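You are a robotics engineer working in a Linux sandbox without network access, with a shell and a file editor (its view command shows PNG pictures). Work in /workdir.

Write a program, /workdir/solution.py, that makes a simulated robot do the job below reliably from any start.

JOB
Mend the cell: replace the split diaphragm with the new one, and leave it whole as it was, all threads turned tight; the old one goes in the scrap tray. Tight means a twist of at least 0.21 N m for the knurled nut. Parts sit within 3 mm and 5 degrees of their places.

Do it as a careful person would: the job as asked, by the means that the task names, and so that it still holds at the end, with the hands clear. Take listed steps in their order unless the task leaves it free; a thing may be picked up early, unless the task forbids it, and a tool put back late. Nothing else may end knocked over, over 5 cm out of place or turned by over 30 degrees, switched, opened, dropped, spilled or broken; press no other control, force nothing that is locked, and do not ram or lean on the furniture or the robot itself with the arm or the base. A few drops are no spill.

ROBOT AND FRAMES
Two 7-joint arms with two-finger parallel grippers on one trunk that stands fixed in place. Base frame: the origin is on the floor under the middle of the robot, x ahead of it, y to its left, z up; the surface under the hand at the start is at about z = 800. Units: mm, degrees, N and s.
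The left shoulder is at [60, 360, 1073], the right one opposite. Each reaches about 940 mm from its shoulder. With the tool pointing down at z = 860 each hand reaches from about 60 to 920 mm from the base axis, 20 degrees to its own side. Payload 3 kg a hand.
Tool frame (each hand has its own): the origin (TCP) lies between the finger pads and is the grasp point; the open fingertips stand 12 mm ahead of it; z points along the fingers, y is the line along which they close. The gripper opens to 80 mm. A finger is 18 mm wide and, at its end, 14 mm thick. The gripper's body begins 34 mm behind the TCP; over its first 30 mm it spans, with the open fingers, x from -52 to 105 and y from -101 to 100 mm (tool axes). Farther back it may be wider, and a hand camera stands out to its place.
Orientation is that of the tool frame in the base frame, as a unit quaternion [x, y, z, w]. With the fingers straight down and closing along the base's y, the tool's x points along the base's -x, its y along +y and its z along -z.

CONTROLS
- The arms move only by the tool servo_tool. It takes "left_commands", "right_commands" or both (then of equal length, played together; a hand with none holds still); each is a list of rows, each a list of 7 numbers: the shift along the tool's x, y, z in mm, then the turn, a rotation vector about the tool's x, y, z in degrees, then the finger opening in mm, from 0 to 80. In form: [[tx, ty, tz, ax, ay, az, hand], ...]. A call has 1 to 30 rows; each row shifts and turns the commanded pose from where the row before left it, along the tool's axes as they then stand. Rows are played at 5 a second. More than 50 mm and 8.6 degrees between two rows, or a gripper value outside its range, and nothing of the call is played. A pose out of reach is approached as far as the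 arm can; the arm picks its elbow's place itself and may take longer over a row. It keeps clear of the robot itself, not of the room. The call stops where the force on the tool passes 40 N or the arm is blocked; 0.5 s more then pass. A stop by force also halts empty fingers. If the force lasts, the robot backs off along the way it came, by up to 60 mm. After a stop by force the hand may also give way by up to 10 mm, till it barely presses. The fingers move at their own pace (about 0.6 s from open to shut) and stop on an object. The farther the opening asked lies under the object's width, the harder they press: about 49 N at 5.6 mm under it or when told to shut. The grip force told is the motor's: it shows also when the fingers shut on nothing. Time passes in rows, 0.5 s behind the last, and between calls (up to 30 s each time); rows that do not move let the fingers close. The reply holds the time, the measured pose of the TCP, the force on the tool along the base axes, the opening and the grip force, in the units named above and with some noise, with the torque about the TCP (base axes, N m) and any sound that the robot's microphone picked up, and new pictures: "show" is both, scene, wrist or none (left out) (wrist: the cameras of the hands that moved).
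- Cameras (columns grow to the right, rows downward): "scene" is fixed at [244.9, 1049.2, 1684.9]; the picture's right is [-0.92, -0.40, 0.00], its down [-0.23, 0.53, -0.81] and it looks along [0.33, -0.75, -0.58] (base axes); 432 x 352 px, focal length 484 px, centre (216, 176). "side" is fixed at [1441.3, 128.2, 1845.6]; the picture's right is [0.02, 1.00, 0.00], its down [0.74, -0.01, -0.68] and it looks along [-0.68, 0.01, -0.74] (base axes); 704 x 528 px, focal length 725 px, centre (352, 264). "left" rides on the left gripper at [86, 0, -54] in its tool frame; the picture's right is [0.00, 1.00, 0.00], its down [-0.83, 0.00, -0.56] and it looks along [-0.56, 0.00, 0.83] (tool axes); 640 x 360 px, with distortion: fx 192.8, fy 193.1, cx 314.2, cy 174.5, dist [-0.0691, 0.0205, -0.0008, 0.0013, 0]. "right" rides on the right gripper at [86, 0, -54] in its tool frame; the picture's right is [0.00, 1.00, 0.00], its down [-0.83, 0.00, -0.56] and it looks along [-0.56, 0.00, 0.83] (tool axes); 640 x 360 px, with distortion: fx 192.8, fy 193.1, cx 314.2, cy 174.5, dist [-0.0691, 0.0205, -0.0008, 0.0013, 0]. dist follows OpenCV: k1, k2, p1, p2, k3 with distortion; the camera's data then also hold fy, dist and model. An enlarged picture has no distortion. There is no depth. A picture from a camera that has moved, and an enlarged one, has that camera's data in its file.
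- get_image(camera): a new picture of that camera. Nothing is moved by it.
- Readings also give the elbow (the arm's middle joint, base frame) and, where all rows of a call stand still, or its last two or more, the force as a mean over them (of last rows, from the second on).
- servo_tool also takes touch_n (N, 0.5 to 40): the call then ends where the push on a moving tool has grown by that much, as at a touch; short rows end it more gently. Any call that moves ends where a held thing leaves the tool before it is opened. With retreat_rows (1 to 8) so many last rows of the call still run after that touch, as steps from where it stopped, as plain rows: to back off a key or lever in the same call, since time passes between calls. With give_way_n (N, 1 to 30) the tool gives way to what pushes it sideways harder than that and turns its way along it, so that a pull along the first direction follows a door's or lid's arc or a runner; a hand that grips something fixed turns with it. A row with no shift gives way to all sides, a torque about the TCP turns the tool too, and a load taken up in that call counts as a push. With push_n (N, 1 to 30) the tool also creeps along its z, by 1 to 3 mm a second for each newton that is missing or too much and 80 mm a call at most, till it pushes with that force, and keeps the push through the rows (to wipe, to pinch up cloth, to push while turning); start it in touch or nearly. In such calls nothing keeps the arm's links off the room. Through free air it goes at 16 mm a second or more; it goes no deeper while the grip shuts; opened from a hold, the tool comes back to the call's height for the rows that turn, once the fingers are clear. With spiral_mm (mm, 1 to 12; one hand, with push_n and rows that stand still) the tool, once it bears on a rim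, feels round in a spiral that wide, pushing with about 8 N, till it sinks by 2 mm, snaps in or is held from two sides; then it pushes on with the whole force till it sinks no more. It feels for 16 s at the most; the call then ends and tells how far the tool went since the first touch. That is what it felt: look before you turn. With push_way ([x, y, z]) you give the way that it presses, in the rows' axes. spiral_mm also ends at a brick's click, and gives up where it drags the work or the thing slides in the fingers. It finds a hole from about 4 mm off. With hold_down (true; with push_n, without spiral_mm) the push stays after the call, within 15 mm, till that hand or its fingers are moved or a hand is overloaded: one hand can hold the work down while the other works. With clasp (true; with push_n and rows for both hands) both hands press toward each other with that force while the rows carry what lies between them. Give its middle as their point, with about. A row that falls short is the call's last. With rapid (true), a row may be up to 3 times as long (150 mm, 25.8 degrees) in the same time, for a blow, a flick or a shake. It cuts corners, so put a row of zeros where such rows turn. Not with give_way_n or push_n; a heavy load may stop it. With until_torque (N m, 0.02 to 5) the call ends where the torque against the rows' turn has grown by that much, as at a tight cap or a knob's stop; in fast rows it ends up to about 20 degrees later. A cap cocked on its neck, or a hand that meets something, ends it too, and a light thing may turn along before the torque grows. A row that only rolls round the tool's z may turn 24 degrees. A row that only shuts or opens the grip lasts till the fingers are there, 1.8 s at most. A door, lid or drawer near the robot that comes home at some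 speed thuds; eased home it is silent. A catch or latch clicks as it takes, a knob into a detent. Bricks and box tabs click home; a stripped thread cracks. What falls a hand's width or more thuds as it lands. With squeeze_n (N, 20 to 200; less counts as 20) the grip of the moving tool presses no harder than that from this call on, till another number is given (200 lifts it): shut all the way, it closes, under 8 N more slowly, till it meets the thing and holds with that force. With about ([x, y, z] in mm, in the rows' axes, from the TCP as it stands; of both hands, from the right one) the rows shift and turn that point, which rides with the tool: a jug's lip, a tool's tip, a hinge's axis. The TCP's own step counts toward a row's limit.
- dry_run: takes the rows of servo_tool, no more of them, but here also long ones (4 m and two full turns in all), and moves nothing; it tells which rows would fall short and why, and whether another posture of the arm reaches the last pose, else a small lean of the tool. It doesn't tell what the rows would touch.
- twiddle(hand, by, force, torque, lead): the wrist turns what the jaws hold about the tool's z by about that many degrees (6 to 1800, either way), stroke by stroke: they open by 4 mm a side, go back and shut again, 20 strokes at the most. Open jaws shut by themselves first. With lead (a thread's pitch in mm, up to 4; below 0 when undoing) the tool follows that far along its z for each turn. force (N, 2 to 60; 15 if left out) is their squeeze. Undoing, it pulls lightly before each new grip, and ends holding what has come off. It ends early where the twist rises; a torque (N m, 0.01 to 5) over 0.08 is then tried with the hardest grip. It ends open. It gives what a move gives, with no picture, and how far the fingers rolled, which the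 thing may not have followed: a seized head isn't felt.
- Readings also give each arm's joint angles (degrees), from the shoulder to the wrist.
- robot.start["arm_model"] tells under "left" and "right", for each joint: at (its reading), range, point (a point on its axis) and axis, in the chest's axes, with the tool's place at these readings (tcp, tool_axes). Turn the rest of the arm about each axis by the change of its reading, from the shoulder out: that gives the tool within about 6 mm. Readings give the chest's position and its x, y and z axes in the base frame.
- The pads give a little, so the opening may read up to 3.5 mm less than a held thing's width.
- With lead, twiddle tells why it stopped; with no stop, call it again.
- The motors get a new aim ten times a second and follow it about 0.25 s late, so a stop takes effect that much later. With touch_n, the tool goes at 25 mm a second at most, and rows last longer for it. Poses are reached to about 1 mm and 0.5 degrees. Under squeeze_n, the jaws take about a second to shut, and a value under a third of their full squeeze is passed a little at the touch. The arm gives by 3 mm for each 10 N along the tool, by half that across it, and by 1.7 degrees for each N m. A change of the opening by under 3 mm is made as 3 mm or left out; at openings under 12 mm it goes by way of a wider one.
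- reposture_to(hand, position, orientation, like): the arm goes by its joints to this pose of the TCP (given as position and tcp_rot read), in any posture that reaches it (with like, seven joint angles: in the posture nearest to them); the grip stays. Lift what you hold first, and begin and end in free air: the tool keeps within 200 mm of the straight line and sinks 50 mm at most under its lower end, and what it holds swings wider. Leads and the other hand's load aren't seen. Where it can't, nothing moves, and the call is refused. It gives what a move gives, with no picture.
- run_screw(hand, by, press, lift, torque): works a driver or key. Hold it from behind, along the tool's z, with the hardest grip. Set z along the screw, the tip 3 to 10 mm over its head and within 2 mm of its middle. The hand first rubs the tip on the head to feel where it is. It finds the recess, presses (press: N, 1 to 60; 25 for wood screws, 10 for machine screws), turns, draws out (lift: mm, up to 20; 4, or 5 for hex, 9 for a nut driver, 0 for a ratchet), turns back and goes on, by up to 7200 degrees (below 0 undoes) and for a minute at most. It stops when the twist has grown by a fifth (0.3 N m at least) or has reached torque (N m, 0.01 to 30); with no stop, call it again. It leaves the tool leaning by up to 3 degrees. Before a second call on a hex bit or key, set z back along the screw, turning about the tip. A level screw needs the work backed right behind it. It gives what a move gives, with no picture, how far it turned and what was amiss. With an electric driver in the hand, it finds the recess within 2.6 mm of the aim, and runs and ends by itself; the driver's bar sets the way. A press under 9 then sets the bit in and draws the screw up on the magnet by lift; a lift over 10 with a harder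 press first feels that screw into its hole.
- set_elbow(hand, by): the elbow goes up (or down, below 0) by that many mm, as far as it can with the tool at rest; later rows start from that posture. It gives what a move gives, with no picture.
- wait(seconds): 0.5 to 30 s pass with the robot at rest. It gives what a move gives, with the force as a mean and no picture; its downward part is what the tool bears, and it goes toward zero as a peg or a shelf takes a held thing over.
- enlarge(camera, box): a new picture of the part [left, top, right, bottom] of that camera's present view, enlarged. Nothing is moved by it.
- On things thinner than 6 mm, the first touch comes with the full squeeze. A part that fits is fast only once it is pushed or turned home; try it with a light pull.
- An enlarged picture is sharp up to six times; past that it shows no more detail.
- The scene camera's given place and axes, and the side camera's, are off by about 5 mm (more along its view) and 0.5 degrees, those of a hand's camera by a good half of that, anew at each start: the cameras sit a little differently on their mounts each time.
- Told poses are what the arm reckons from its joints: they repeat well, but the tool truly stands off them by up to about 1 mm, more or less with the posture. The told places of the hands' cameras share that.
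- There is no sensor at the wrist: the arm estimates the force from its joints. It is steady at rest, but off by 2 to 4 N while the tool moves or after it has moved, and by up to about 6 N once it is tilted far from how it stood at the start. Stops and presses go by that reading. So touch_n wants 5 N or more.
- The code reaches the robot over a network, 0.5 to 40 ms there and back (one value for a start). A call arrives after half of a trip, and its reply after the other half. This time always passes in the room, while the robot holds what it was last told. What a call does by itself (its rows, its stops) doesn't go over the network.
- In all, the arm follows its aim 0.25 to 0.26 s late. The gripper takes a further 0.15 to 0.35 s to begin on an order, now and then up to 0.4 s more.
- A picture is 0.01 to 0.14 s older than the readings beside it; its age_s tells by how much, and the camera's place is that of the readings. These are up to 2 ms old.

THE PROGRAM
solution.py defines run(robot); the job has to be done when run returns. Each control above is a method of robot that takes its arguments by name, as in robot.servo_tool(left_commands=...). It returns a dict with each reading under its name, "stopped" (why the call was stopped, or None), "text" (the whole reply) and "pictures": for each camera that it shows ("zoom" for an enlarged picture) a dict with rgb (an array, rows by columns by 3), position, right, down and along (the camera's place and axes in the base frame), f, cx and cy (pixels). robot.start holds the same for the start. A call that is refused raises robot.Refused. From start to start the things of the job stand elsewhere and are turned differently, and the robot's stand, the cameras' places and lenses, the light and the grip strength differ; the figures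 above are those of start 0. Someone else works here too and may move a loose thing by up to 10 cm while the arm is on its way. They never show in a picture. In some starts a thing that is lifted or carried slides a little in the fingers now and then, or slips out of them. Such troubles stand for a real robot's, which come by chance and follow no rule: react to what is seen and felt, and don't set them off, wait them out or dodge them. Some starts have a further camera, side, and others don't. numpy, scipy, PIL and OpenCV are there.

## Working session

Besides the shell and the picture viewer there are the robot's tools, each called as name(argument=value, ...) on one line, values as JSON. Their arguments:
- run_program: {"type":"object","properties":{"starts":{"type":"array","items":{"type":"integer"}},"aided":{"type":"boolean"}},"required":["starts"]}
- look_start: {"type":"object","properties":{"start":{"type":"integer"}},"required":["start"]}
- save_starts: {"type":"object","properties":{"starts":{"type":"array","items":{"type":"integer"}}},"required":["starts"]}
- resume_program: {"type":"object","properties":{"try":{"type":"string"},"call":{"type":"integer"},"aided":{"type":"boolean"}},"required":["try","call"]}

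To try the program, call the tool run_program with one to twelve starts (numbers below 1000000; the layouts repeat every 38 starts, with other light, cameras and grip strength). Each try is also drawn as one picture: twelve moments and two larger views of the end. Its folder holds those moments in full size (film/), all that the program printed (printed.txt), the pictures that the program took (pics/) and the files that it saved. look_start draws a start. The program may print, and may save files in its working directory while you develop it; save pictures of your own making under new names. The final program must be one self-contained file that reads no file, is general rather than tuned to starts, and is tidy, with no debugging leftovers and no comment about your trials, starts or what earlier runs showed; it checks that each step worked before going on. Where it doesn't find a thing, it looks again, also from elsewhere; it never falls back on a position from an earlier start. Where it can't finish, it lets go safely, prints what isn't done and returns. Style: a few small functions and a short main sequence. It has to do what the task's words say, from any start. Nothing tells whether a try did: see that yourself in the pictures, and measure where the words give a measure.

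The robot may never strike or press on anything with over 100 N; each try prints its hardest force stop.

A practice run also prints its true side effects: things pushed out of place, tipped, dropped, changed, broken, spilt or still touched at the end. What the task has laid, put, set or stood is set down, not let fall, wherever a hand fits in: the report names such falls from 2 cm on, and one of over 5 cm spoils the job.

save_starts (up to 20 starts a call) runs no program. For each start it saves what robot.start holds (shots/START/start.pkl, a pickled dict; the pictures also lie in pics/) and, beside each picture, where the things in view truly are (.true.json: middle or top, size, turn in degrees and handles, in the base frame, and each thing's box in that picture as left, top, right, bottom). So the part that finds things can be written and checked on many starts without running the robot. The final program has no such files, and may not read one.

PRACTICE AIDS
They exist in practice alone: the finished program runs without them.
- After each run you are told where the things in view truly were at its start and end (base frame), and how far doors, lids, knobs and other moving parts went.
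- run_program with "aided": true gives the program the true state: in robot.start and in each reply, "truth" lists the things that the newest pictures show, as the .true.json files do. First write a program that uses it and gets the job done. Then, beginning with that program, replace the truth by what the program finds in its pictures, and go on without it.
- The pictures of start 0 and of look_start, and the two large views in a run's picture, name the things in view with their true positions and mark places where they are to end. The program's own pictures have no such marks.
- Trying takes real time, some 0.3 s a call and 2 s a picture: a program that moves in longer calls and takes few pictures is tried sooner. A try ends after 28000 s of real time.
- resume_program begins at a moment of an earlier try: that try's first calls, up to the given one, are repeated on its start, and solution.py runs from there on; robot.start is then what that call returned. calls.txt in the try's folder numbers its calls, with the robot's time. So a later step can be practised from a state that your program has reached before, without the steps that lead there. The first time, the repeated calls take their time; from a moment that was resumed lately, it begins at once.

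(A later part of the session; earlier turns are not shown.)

run_program(starts=[9501,9505,9508,9510,9513,9516,9519,9521,9524,9527,9531,9536])

```text
start 9501: the program ran to its end; ended at 902 s after 534 calls; force stops 0; side effects: none; picture: runs/064_start9501/film.png
truly, at the start (base frame, mm): new diaphragm middle [594.0, -94.0, 805.0], turned 33.0 degrees; clamp flange middle [661.0, 33.0, 869.0], turned -92.0 degrees; knurled nut middle [702.0, 32.0, 876.0], turned -92.0 degrees; knurled nut middle [619.0, -12.0, 876.0], turned -92.0 degrees; knurled nut middle [623.0, 82.0, 876.0], turned -92.0 degrees; split diaphragm middle [648.0, 34.0, 852.0], turned -92.0 degrees; scrap tray top [614.0, -295.0, 803.0], turned -92.0 degrees; scrap tray middle [614.0, -295.0, 815.0], turned -92.0 degrees
truly, at the end (base frame, mm): new diaphragm middle [648.0, 34.0, 852.0], turned 110.0 degrees; clamp flange middle [661.0, 33.0, 869.0], turned -93.0 degrees; knurled nut middle [702.0, 32.0, 876.0], turned -74.0 degrees; knurled nut middle [619.0, -12.0, 876.0], turned -74.0 degrees; knurled nut middle [623.0, 82.0, 876.0], turned -75.0 degrees; split diaphragm middle [615.0, -296.0, 809.0], turned -95.0 degrees; scrap tray top [614.0, -295.0, 803.0], turned -92.0 degrees; retest tray middle [550.0, -608.0, 817.0], turned -94.0 degrees; scrap tray middle [614.0, -295.0, 815.0], turned -92.0 degrees
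truly, parts that move: lab balance tare button slides from 0 (shut) to 2 (open) mm: -0 at the start, -0 to -0 on the way, -0 at the end
A nut is tight: it withstood 0.46 N m.
A nut is tight: it withstood 0.40 N m.
A nut is tight: it withstood 0.45 N m.
The cell is mended.

start 9505: the program ran to its end; ended at 1016 s after 557 calls; force stops 0; side effects: none; picture: runs/064_start9505/film.png
truly, at the start (base frame, mm): new diaphragm middle [581.0, -31.0, 805.0], turned 121.0 degrees; clamp flange middle [730.0, 36.0, 869.0], turned -94.0 degrees; knurled nut middle [771.0, 34.0, 876.0], turned -94.0 degrees; knurled nut middle [687.0, -8.0, 876.0], turned -94.0 degrees; knurled nut middle [693.0, 86.0, 876.0], turned -94.0 degrees; split diaphragm middle [717.0, 37.0, 852.0], turned -94.0 degrees; scrap tray top [675.0, -291.0, 803.0], turned -94.0 degrees; scrap tray middle [675.0, -291.0, 815.0], turned -94.0 degrees
truly, at the end (base frame, mm): new diaphragm middle [718.0, 37.0, 852.0], turned 64.0 degrees; clamp flange middle [730.0, 36.0, 869.0], turned -94.0 degrees; knurled nut middle [771.0, 34.0, 876.0], turned -62.0 degrees; knurled nut middle [687.0, -8.0, 876.0], turned -71.0 degrees; knurled nut middle [693.0, 86.0, 876.0], turned 91.0 degrees; split diaphragm middle [674.0, -291.0, 809.0], turned -98.0 degrees; scrap tray top [675.0, -291.0, 803.0], turned -94.0 degrees; retest tray middle [604.0, -602.0, 817.0], turned -96.0 degrees
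truly, parts that move: lab balance tare button slides from 0 (shut) to 2 (open) mm: -0 at the start, -0 to -0 on the way, -0 at the end
A try to take a nut off failed: the nut slipped out of the fingers.
A nut is tight: it withstood 0.46 N m.
A nut is tight: it withstood 0.48 N m.
A nut is tight: it withstood 0.45 N m.
The cell is mended.

start 9508: the program ran to its end; ended at 886 s after 509 calls; force stops 0; side effects: none; picture: runs/064_start9508/film.png
truly, at the start (base frame, mm): new diaphragm middle [760.0, 81.0, 805.0], turned 66.0 degrees; clamp flange middle [655.0, 111.0, 869.0], turned -90.0 degrees; knurled nut middle [695.0, 111.0, 876.0], turned -90.0 degrees; knurled nut middle [614.0, 64.0, 876.0], turned -90.0 degrees; knurled nut middle [615.0, 158.0, 876.0], turned -90.0 degrees; split diaphragm middle [641.0, 111.0, 852.0], turned -90.0 degrees; scrap tray top [620.0, -219.0, 803.0], turned -90.0 degrees; scrap tray middle [620.0, -219.0, 815.0], turned -90.0 degrees
truly, at the end (base frame, mm): new diaphragm middle [641.0, 111.0, 852.0], turned 52.0 degrees; clamp flange middle [655.0, 111.0, 869.0], turned -90.0 degrees; knurled nut middle [695.0, 111.0, 876.0], turned -74.0 degrees; knurled nut middle [614.0, 64.0, 876.0], turned -69.0 degrees; knurled nut middle [615.0, 158.0, 876.0], turned -71.0 degrees; split diaphragm middle [622.0, -219.0, 809.0], turned -91.0 degrees; scrap tray top [620.0, -219.0, 803.0], turned -90.0 degrees; retest tray middle [569.0, -534.0, 817.0], turned -92.0 degrees
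truly, parts that move: lab balance tare button slides from 0 (shut) to 2 (open) mm: -0 at the start, -0 to -0 on the way, -0 at the end
A nut is tight: it withstood 0.49 N m.
A nut is tight: it withstood 0.38 N m.
A nut is tight: it withstood 0.45 N m.
The cell is mended.

start 9510: the program ran to its end; ended at 884 s after 499 calls; force stops 0; side effects: none; picture: runs/064_start9510/film.png
truly, at the start (base frame, mm): new diaphragm middle [767.0, -14.0, 805.0], turned -69.0 degrees; clamp flange middle [663.0, 67.0, 869.0], turned -87.0 degrees; knurled nut middle [704.0, 69.0, 876.0], turned -87.0 degrees; knurled nut middle [625.0, 18.0, 876.0], turned -87.0 degrees; knurled nut middle [621.0, 112.0, 876.0], turned -87.0 degrees; split diaphragm middle [650.0, 66.0, 852.0], turned -87.0 degrees; scrap tray top [645.0, -264.0, 803.0], turned -87.0 degrees; scrap tray middle [645.0, -264.0, 815.0], turned -87.0 degrees
truly, at the end (base frame, mm): new diaphragm middle [651.0, 66.0, 852.0], turned 137.0 degrees; clamp flange middle [664.0, 67.0, 869.0], turned -88.0 degrees; knurled nut middle [704.0, 69.0, 876.0], turned -74.0 degrees; knurled nut middle [625.0, 18.0, 876.0], turned -62.0 degrees; knurled nut middle [621.0, 112.0, 876.0], turned -65.0 degrees; split diaphragm middle [646.0, -264.0, 809.0], turned -91.0 degrees; scrap tray top [646.0, -264.0, 803.0], turned -87.0 degrees; retest tray middle [610.0, -581.0, 817.0], turned -89.0 degrees
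truly, parts that move: lab balance tare button slides from 0 (shut) to 2 (open) mm: -0 at the start, -0 to -0 on the way, -0 at the end
A nut is tight: it withstood 0.47 N m.
A nut is tight: it withstood 0.49 N m.
A nut is tight: it withstood 0.45 N m.
The cell is mended.

start 9513: the program ran to its end; ended at 1256 s after 666 calls; force stops 0; side effects: none; picture: runs/064_start9513/film.png
truly, at the start (base frame, mm): new diaphragm middle [828.0, -98.0, 805.0], turned 167.0 degrees; clamp flange middle [711.0, 103.0, 869.0], turned -91.0 degrees; knurled nut middle [752.0, 103.0, 876.0], turned -91.0 degrees; knurled nut middle [670.0, 57.0, 876.0], turned -91.0 degrees; knurled nut middle [671.0, 150.0, 876.0], turned -91.0 degrees; split diaphragm middle [698.0, 103.0, 852.0], turned -91.0 degrees; scrap tray top [579.0, -166.0, 803.0], turned -179.0 degrees; scrap tray middle [579.0, -166.0, 815.0], turned -179.0 degrees; retest tray middle [619.0, -541.0, 817.0], turned -93.0 degrees
truly, at the end (base frame, mm): new diaphragm middle [697.0, 103.0, 852.0], turned -120.0 degrees; clamp flange middle [711.0, 103.0, 869.0], turned -90.0 degrees; knurled nut middle [752.0, 103.0, 876.0], turned 87.0 degrees; knurled nut middle [670.0, 57.0, 876.0], turned -66.0 degrees; knurled nut middle [671.0, 150.0, 876.0], turned -88.0 degrees; split diaphragm middle [579.0, -165.0, 809.0], turned -112.0 degrees; scrap tray top [579.0, -166.0, 803.0], turned -179.0 degrees; retest tray middle [619.0, -541.0, 817.0], turned -93.0 degrees
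A try to screw a nut on failed: the nut slipped out of the fingers.
A try to screw a nut on failed: the nut slipped out of the fingers.
A nut is tight: it withstood 0.50 N m.
A nut is tight: it withstood 0.37 N m.
A nut is tight: it withstood 0.49 N m.
The cell is mended.

start 9516: the program ran to its end; ended at 967 s after 558 calls; force stops 0; side effects: none; picture: runs/064_start9516/film.png
truly, at the start (base frame, mm): new diaphragm middle [521.0, 195.0, 805.0], turned 127.0 degrees; clamp flange middle [675.0, 140.0, 869.0], turned -93.0 degrees; knurled nut middle [716.0, 138.0, 876.0], turned -93.0 degrees; knurled nut middle [632.0, 96.0, 876.0], turned -93.0 degrees; knurled nut middle [637.0, 189.0, 876.0], turned -93.0 degrees; split diaphragm middle [662.0, 141.0, 852.0], turned -93.0 degrees; scrap tray top [664.0, -72.0, 803.0], turned 37.0 degrees; scrap tray middle [664.0, -72.0, 815.0], turned 37.0 degrees; leaflet middle [947.0, 79.0, 933.0], turned -81.0 degrees; retest tray middle [554.0, -499.0, 817.0], turned -95.0 degrees
truly, at the end (base frame, mm): new diaphragm middle [662.0, 140.0, 852.0], turned 147.0 degrees; clamp flange middle [676.0, 140.0, 869.0], turned -93.0 degrees; knurled nut middle [716.0, 138.0, 876.0], turned -58.0 degrees; knurled nut middle [632.0, 96.0, 876.0], turned -68.0 degrees; knurled nut middle [637.0, 189.0, 876.0], turned -69.0 degrees; split diaphragm middle [665.0, -71.0, 809.0], turned -149.0 degrees; scrap tray top [665.0, -72.0, 803.0], turned 37.0 degrees; retest tray middle [554.0, -499.0, 817.0], turned -95.0 degrees
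A try to take a nut off failed: the nut slipped out of the fingers.
A nut is tight: it withstood 0.45 N m.
A nut is tight: it withstood 0.45 N m.
A nut is tight: it withstood 0.42 N m.
The cell is mended.

start 9519: the program ran to its end; ended at 901 s after 512 calls; force stops 0; side effects: none; picture: runs/064_start9519/film.png
truly, at the start (base frame, mm): new diaphragm middle [806.0, -14.0, 805.0], turned 27.0 degrees; clamp flange middle [726.0, 160.0, 869.0], turned -89.0 degrees; knurled nut middle [766.0, 161.0, 876.0], turned -89.0 degrees; knurled nut middle [686.0, 113.0, 876.0], turned -89.0 degrees; knurled nut middle [684.0, 206.0, 876.0], turned -89.0 degrees; split diaphragm middle [712.0, 160.0, 852.0], turned -89.0 degrees; scrap tray top [663.0, -60.0, 803.0], turned 159.0 degrees; scrap tray middle [663.0, -60.0, 815.0], turned 159.0 degrees
truly, at the end (base frame, mm): new diaphragm middle [712.0, 161.0, 852.0], turned -9.0 degrees; clamp flange middle [726.0, 160.0, 869.0], turned -89.0 degrees; knurled nut middle [766.0, 161.0, 876.0], turned -69.0 degrees; knurled nut middle [686.0, 113.0, 876.0], turned -72.0 degrees; knurled nut middle [684.0, 206.0, 876.0], turned -64.0 degrees; split diaphragm middle [664.0, -59.0, 809.0], turned -143.0 degrees; scrap tray top [664.0, -60.0, 803.0], turned 159.0 degrees; retest tray middle [654.0, -486.0, 817.0], turned -91.0 degrees
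A nut is tight: it withstood 0.47 N m.
A nut is tight: it withstood 0.40 N m.
A nut is tight: it withstood 0.41 N m.
The cell is mended.

start 9521: the program ran to its end; ended at 899 s after 525 calls; force stops 0; side effects: none; picture: runs/064_start9521/film.png
truly, at the start (base frame, mm): new diaphragm middle [490.0, 70.0, 805.0], turned 50.0 degrees; clamp flange middle [687.0, 75.0, 869.0], turned -90.0 degrees; knurled nut middle [727.0, 75.0, 876.0], turned -90.0 degrees; knurled nut middle [646.0, 28.0, 876.0], turned -90.0 degrees; knurled nut middle [647.0, 122.0, 876.0], turned -90.0 degrees; split diaphragm middle [673.0, 75.0, 852.0], turned -90.0 degrees; scrap tray top [698.0, -143.0, 803.0], turned -118.0 degrees; scrap tray middle [698.0, -143.0, 815.0], turned -118.0 degrees
truly, at the end (base frame, mm): new diaphragm middle [673.0, 75.0, 852.0], turned 78.0 degrees; clamp flange middle [687.0, 75.0, 869.0], turned -90.0 degrees; knurled nut middle [727.0, 75.0, 876.0], turned -71.0 degrees; knurled nut middle [646.0, 28.0, 876.0], turned -70.0 degrees; knurled nut middle [647.0, 122.0, 876.0], turned -71.0 degrees; split diaphragm middle [699.0, -143.0, 809.0], turned -124.0 degrees; scrap tray top [699.0, -143.0, 803.0], turned -118.0 degrees; retest tray middle [601.0, -570.0, 817.0], turned -92.0 degrees
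A nut is tight: it withstood 0.43 N m.
A nut is tight: it withstood 0.35 N m.
A nut is tight: it withstood 0.39 N m.
The cell is mended.

start 9524: the program ran to its end; ended at 967 s after 532 calls; force stops 0; side effects: none; picture: runs/064_start9524/film.png
truly, at the start (base frame, mm): new diaphragm middle [685.0, 56.0, 805.0], turned -45.0 degrees; clamp flange middle [796.0, 234.0, 869.0], turned -87.0 degrees; knurled nut middle [836.0, 236.0, 876.0], turned -87.0 degrees; knurled nut middle [758.0, 186.0, 876.0], turned -87.0 degrees; knurled nut middle [753.0, 279.0, 876.0], turned -87.0 degrees; scrap tray top [779.0, -97.0, 803.0], turned -87.0 degrees; scrap tray middle [779.0, -97.0, 815.0], turned -87.0 degrees
truly, at the end (base frame, mm): new diaphragm middle [783.0, 234.0, 852.0], turned -18.0 degrees; clamp flange middle [796.0, 234.0, 869.0], turned -87.0 degrees; knurled nut middle [836.0, 236.0, 876.0], turned -48.0 degrees; knurled nut middle [758.0, 186.0, 876.0], turned -67.0 degrees; knurled nut middle [753.0, 279.0, 876.0], turned -61.0 degrees; split diaphragm middle [779.0, -97.0, 809.0], turned -111.0 degrees; scrap tray top [779.0, -97.0, 803.0], turned -87.0 degrees
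truly, parts that move: lab balance tare button slides from 0 (shut) to 2 (open) mm: -0 at the start, -0 to -0 on the way, -0 at the end
A try to scrap the split diaphragm failed: the split diaphragm is not where it was expected.
A nut is tight: it withstood 0.43 N m.
A nut is tight: it withstood 0.47 N m.
A nut is tight: it withstood 0.49 N m.
The cell is mended.

start 9527: the program ran to its end; ended at 967 s after 539 calls; force stops 0; side effects: none; picture: runs/064_start9527/film.png
truly, at the start (base frame, mm): new diaphragm middle [820.0, -61.0, 805.0], turned 1.0 degrees; clamp flange middle [746.0, 68.0, 869.0], turned -88.0 degrees; knurled nut middle [787.0, 70.0, 876.0], turned -88.0 degrees; knurled nut middle [708.0, 20.0, 876.0], turned -88.0 degrees; knurled nut middle [704.0, 113.0, 876.0], turned -88.0 degrees; split diaphragm middle [733.0, 67.0, 852.0], turned -88.0 degrees; scrap tray top [726.0, -263.0, 803.0], turned -88.0 degrees; scrap tray middle [726.0, -263.0, 815.0], turned -88.0 degrees
truly, at the end (base frame, mm): new diaphragm middle [733.0, 68.0, 852.0], turned 3.0 degrees; clamp flange middle [747.0, 68.0, 869.0], turned -88.0 degrees; knurled nut middle [787.0, 70.0, 876.0], turned -69.0 degrees; knurled nut middle [708.0, 20.0, 876.0], turned -67.0 degrees; knurled nut middle [704.0, 113.0, 876.0], turned -72.0 degrees; split diaphragm middle [727.0, -265.0, 809.0], turned -94.0 degrees; scrap tray top [726.0, -263.0, 803.0], turned -88.0 degrees
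truly, parts that move: lab balance tare button slides from 0 (shut) to 2 (open) mm: -0 at the start, -0 to -0 on the way, -0 at the end
A nut is tight: it withstood 0.40 N m.
A nut is tight: it withstood 0.44 N m.
A nut is tight: it withstood 0.43 N m.
The cell is mended.

start 9531: the program ran to its end; ended at 907 s after 523 calls; force stops 0; side effects: none; picture: runs/064_start9531/film.png
truly, at the start (base frame, mm): new diaphragm middle [681.0, -168.0, 805.0], turned 151.0 degrees; clamp flange middle [640.0, -22.0, 869.0], turned -95.0 degrees; knurled nut middle [680.0, -26.0, 876.0], turned -95.0 degrees; knurled nut middle [596.0, -65.0, 876.0], turned -95.0 degrees; knurled nut middle [604.0, 28.0, 876.0], turned -95.0 degrees; split diaphragm middle [627.0, -21.0, 852.0], turned -95.0 degrees; scrap tray top [525.0, -289.0, 803.0], turned -90.0 degrees; scrap tray middle [525.0, -289.0, 815.0], turned -90.0 degrees
truly, at the end (base frame, mm): new diaphragm middle [627.0, -21.0, 852.0], turned 105.0 degrees; clamp flange middle [640.0, -23.0, 869.0], turned -95.0 degrees; knurled nut middle [680.0, -26.0, 876.0], turned -80.0 degrees; knurled nut middle [596.0, -65.0, 876.0], turned -69.0 degrees; knurled nut middle [604.0, 28.0, 876.0], turned -76.0 degrees; split diaphragm middle [526.0, -290.0, 809.0], turned -93.0 degrees; scrap tray top [525.0, -289.0, 803.0], turned -90.0 degrees; retest tray middle [501.0, -657.0, 817.0], turned -97.0 degrees; scrap tray middle [525.0, -289.0, 815.0], turned -90.0 degrees
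A nut is tight: it withstood 0.40 N m.
A nut is tight: it withstood 0.42 N m.
A nut is tight: it withstood 0.44 N m.
The cell is mended.

start 9536: the program ran to its end; ended at 890 s after 532 calls; force stops 0; side effects: none; picture: runs/064_start9536/film.png
truly, at the start (base frame, mm): new diaphragm middle [774.0, 56.0, 805.0], turned -55.0 degrees; clamp flange middle [671.0, 11.0, 869.0], turned -85.0 degrees; knurled nut middle [712.0, 14.0, 876.0], turned -85.0 degrees; knurled nut middle [635.0, -39.0, 876.0], turned -85.0 degrees; knurled nut middle [627.0, 55.0, 876.0], turned -85.0 degrees; split diaphragm middle [658.0, 10.0, 852.0], turned -85.0 degrees; scrap tray top [622.0, -165.0, 803.0], turned -159.0 degrees; scrap tray middle [622.0, -165.0, 815.0], turned -159.0 degrees
truly, at the end (base frame, mm): new diaphragm middle [658.0, 10.0, 852.0], turned -42.0 degrees; clamp flange middle [672.0, 11.0, 869.0], turned -85.0 degrees; knurled nut middle [712.0, 14.0, 876.0], turned -56.0 degrees; knurled nut middle [635.0, -39.0, 876.0], turned -59.0 degrees; knurled nut middle [627.0, 55.0, 876.0], turned -56.0 degrees; split diaphragm middle [621.0, -165.0, 809.0], turned -45.0 degrees; scrap tray top [622.0, -166.0, 803.0], turned -159.0 degrees; retest tray middle [639.0, -638.0, 817.0], turned -87.0 degrees; poplin length middle [446.0, 800.0, 800.0], its own corners [[272.0, 950.0, 801.0], [307.0, 629.0, 801.0], [609.0, 655.0, 801.0], [574.0, 976.0, 801.0]], 100% lying open
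A nut is tight: it withstood 0.38 N m.
A nut is tight: it withstood 0.53 N m.
A nut is tight: it withstood 0.41 N m.
The cell is mended.
```

```bash
cd /workdir && cp solution.py old/solution_064.py && python3 - <<'EOF'
import glob,cv2,numpy as np
ims=[]
for d in sorted(glob.glob('runs/064_start*')):
    im=cv2.imread(d+'/film.png')[600:1000,74:566].copy()
    cv2.putText(im,d[-4:],(5,25),0,0.8,(0,255,255),2); ims.append(cv2.resize(im,(443,360)))
cv2.imwrite('/tmp/ends.png',np.vstack([np.hstack(ims[i:i+4]) for i in (0,4,8)]))
EOF
ls runs/064_start9524/pics | grep png | tr '\n' ' '; cat pm.py; grep -c -i "thud" runs/064_*/calls.txt
```

```text
000_left.png 000_right.png 000_scene.png 000_side.png 004_left.png 006_zoom.png 009_zoom.png 011_zoom.png 014_zoom.png 026_left.png 027_left.png 031_zoom.png 033_zoom.png 043_left.png 045_zoom.png 048_zoom.png 098_zoom.png 103_zoom.png 148_zoom.png 153_zoom.png 197_zoom.png 203_zoom.png 206_zoom.png 214_zoom.png 219_zoom.png 222_right.png 227_zoom.png 234_zoom.png 240_zoom.png 245_zoom.png 247_right.png 253_left.png 256_zoom.png 259_zoom.png 265_zoom.png 272_zoom.png 278_zoom.png 280_right.png 284_zoom.png 293_zoom.png 299_zoom.png 305_zoom.png 308_zoom.png 316_zoom.png 323_zoom.png 326_zoom.png 334_zoom.png 342_zoom.png 378_zoom.png 382_zoom.png 390_zoom.png 398_zoom.png 438_zoom.png 442_zoom.png 450_zoom.png 458_zoom.png 498_zoom.png # python3 pm.py RUN FROM TO [cols w]: montage of the program's own pictures between two calls
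import sys,glob,cv2,numpy as np,os
run,a,b=sys.argv[1],int(sys.argv[2]),int(sys.argv[3]); c=int(sys.argv[4]) if len(sys.argv)>4 else 6; w=int(sys.argv[5]) if len(sys.argv)>5 else 320
calls=[l.split() for l in open(f'runs/{run}/calls.txt') if l.split()[-1] in('get_image','enlarge')]
files=[f for f in sorted(glob.glob(f'runs/{run}/pics/*.png')) if not os.path.basename(f).startswith('000')]
assert len(calls)==len(files),(len(calls),len(files))
ims=[]
for k,f in zip(calls,files):
    if a<=int(k[0])<=b:
        im=cv2.resize(cv2.imread(f),(w,w*9//16),interpolation=cv2.INTER_AREA); cv2.putText(im,'#%s %ss %s'%(k[0],k[1],os.path.basename(f)[:3]),(3,14),0,0.5,(0,255,255),2); ims.append(im)
while len(ims)%c: ims.append(ims[0]*0)
cv2.imwrite('/tmp/m.png',np.vstack([np.hstack(ims[i:i+c]) for i in range(0,len(ims),c)])); print(len(ims))
runs/064_start9501/calls.txt:0
runs/064_start9505/calls.txt:0
runs/064_start9508/calls.txt:0
runs/064_start9510/calls.txt:0
runs/064_start9513/calls.txt:0
runs/064_start9516/calls.txt:0
runs/064_start9519/calls.txt:0
runs/064_start9521/calls.txt:0
runs/064_start9524/calls.txt:0
runs/064_start9527/calls.txt:0
runs/064_start9531/calls.txt:0
runs/064_start9536/calls.txt:0
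```

View /tmp/ends.png

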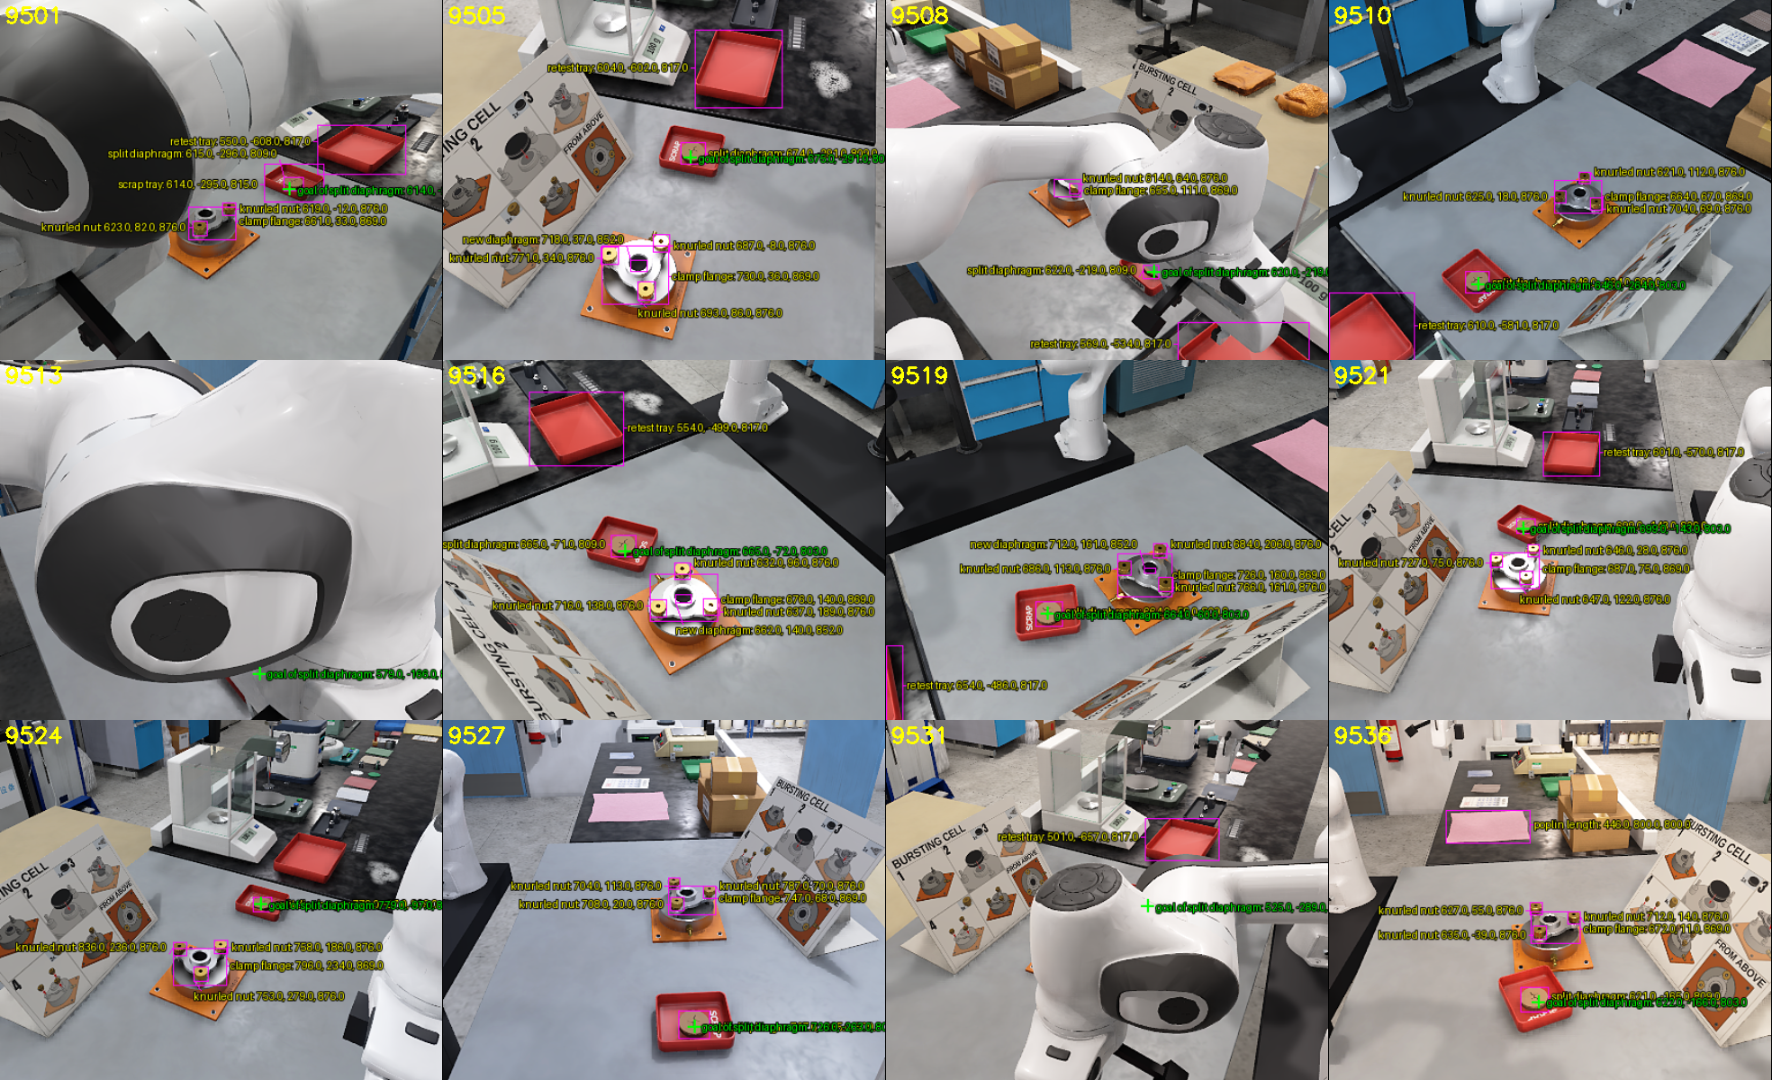

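```bash
cd /workdir && python3 - <<'EOF'
import glob,cv2,numpy as np,os
ims=[]
for f in sorted(glob.glob('runs/064_start9524/pics/*.png')):
    n=int(os.path.basename(f)[:3])
    if 222<=n<=280:
        im=cv2.resize(cv2.imread(f),(448,252),interpolation=cv2.INTER_AREA); cv2.putText(im,str(n),(3,18),0,0.6,(0,255,255),2); ims.append(im)
while len(ims)%4: ims.append(ims[0]*0)
cv2.imwrite('/tmp/m.png',np.vstack([np.hstack(ims[i:i+4]) for i in range(0,len(ims),4)]))
EOF
cmp solution.py old/solution_064.py && echo same
```

```text
same
```

View /tmp/m.png

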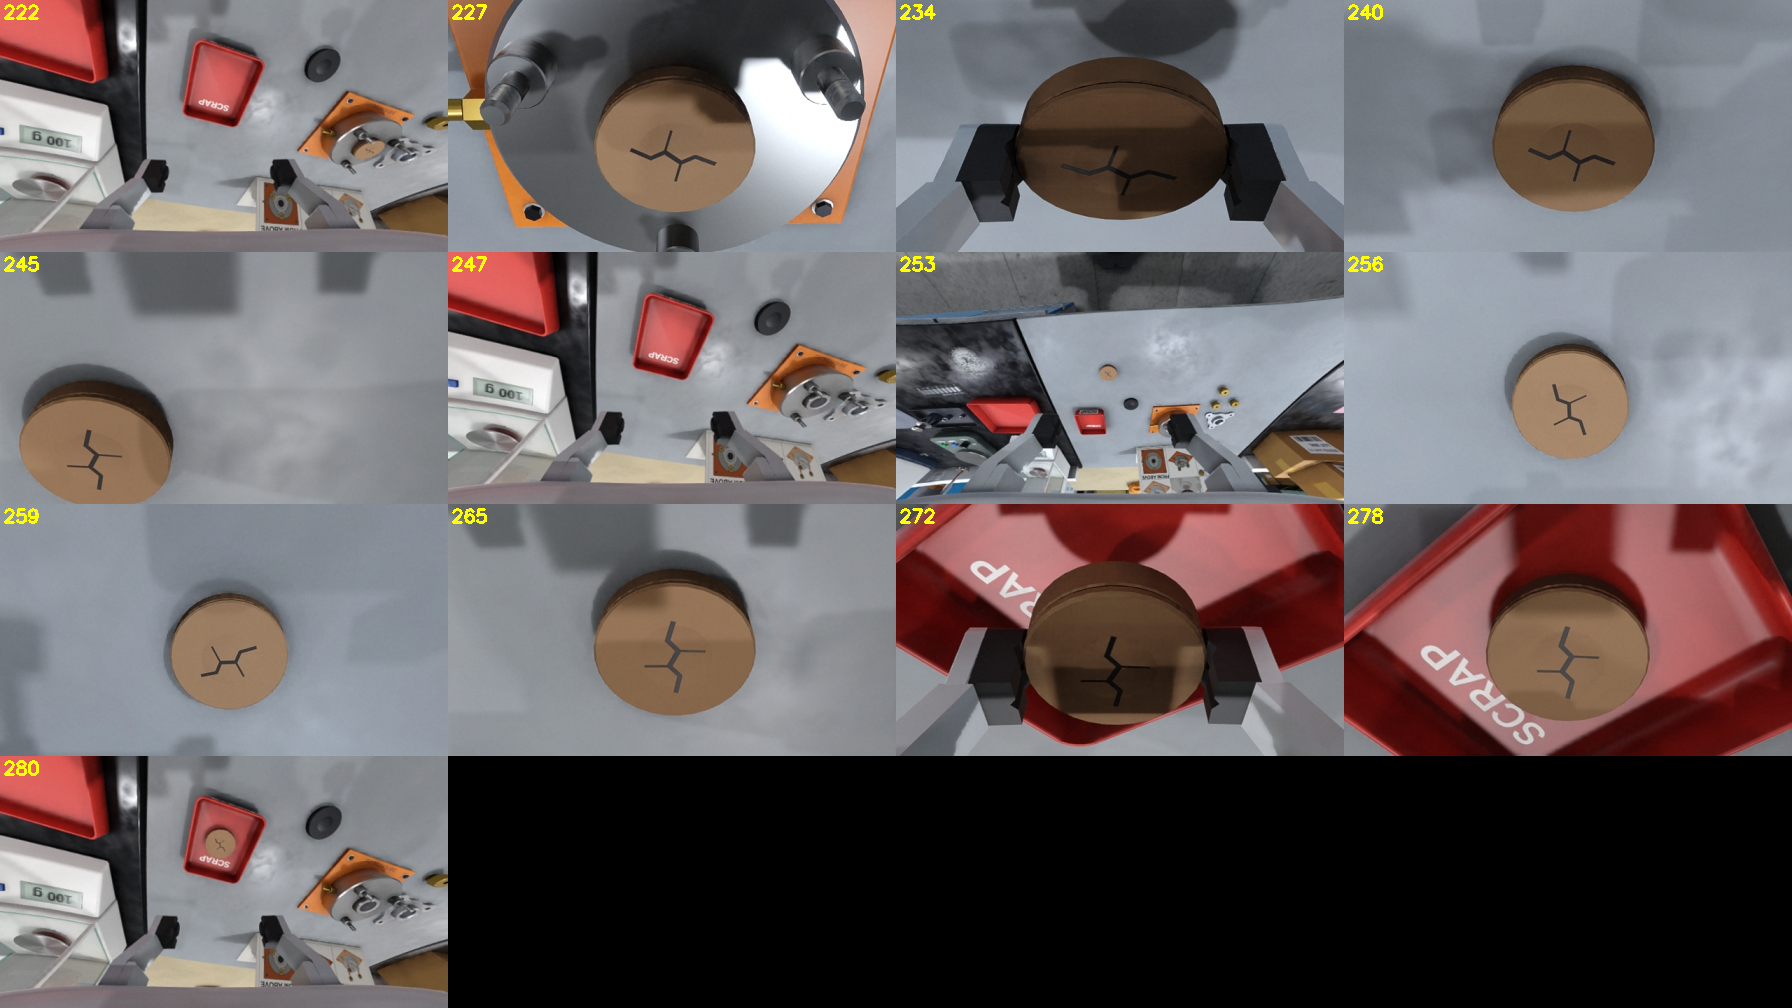

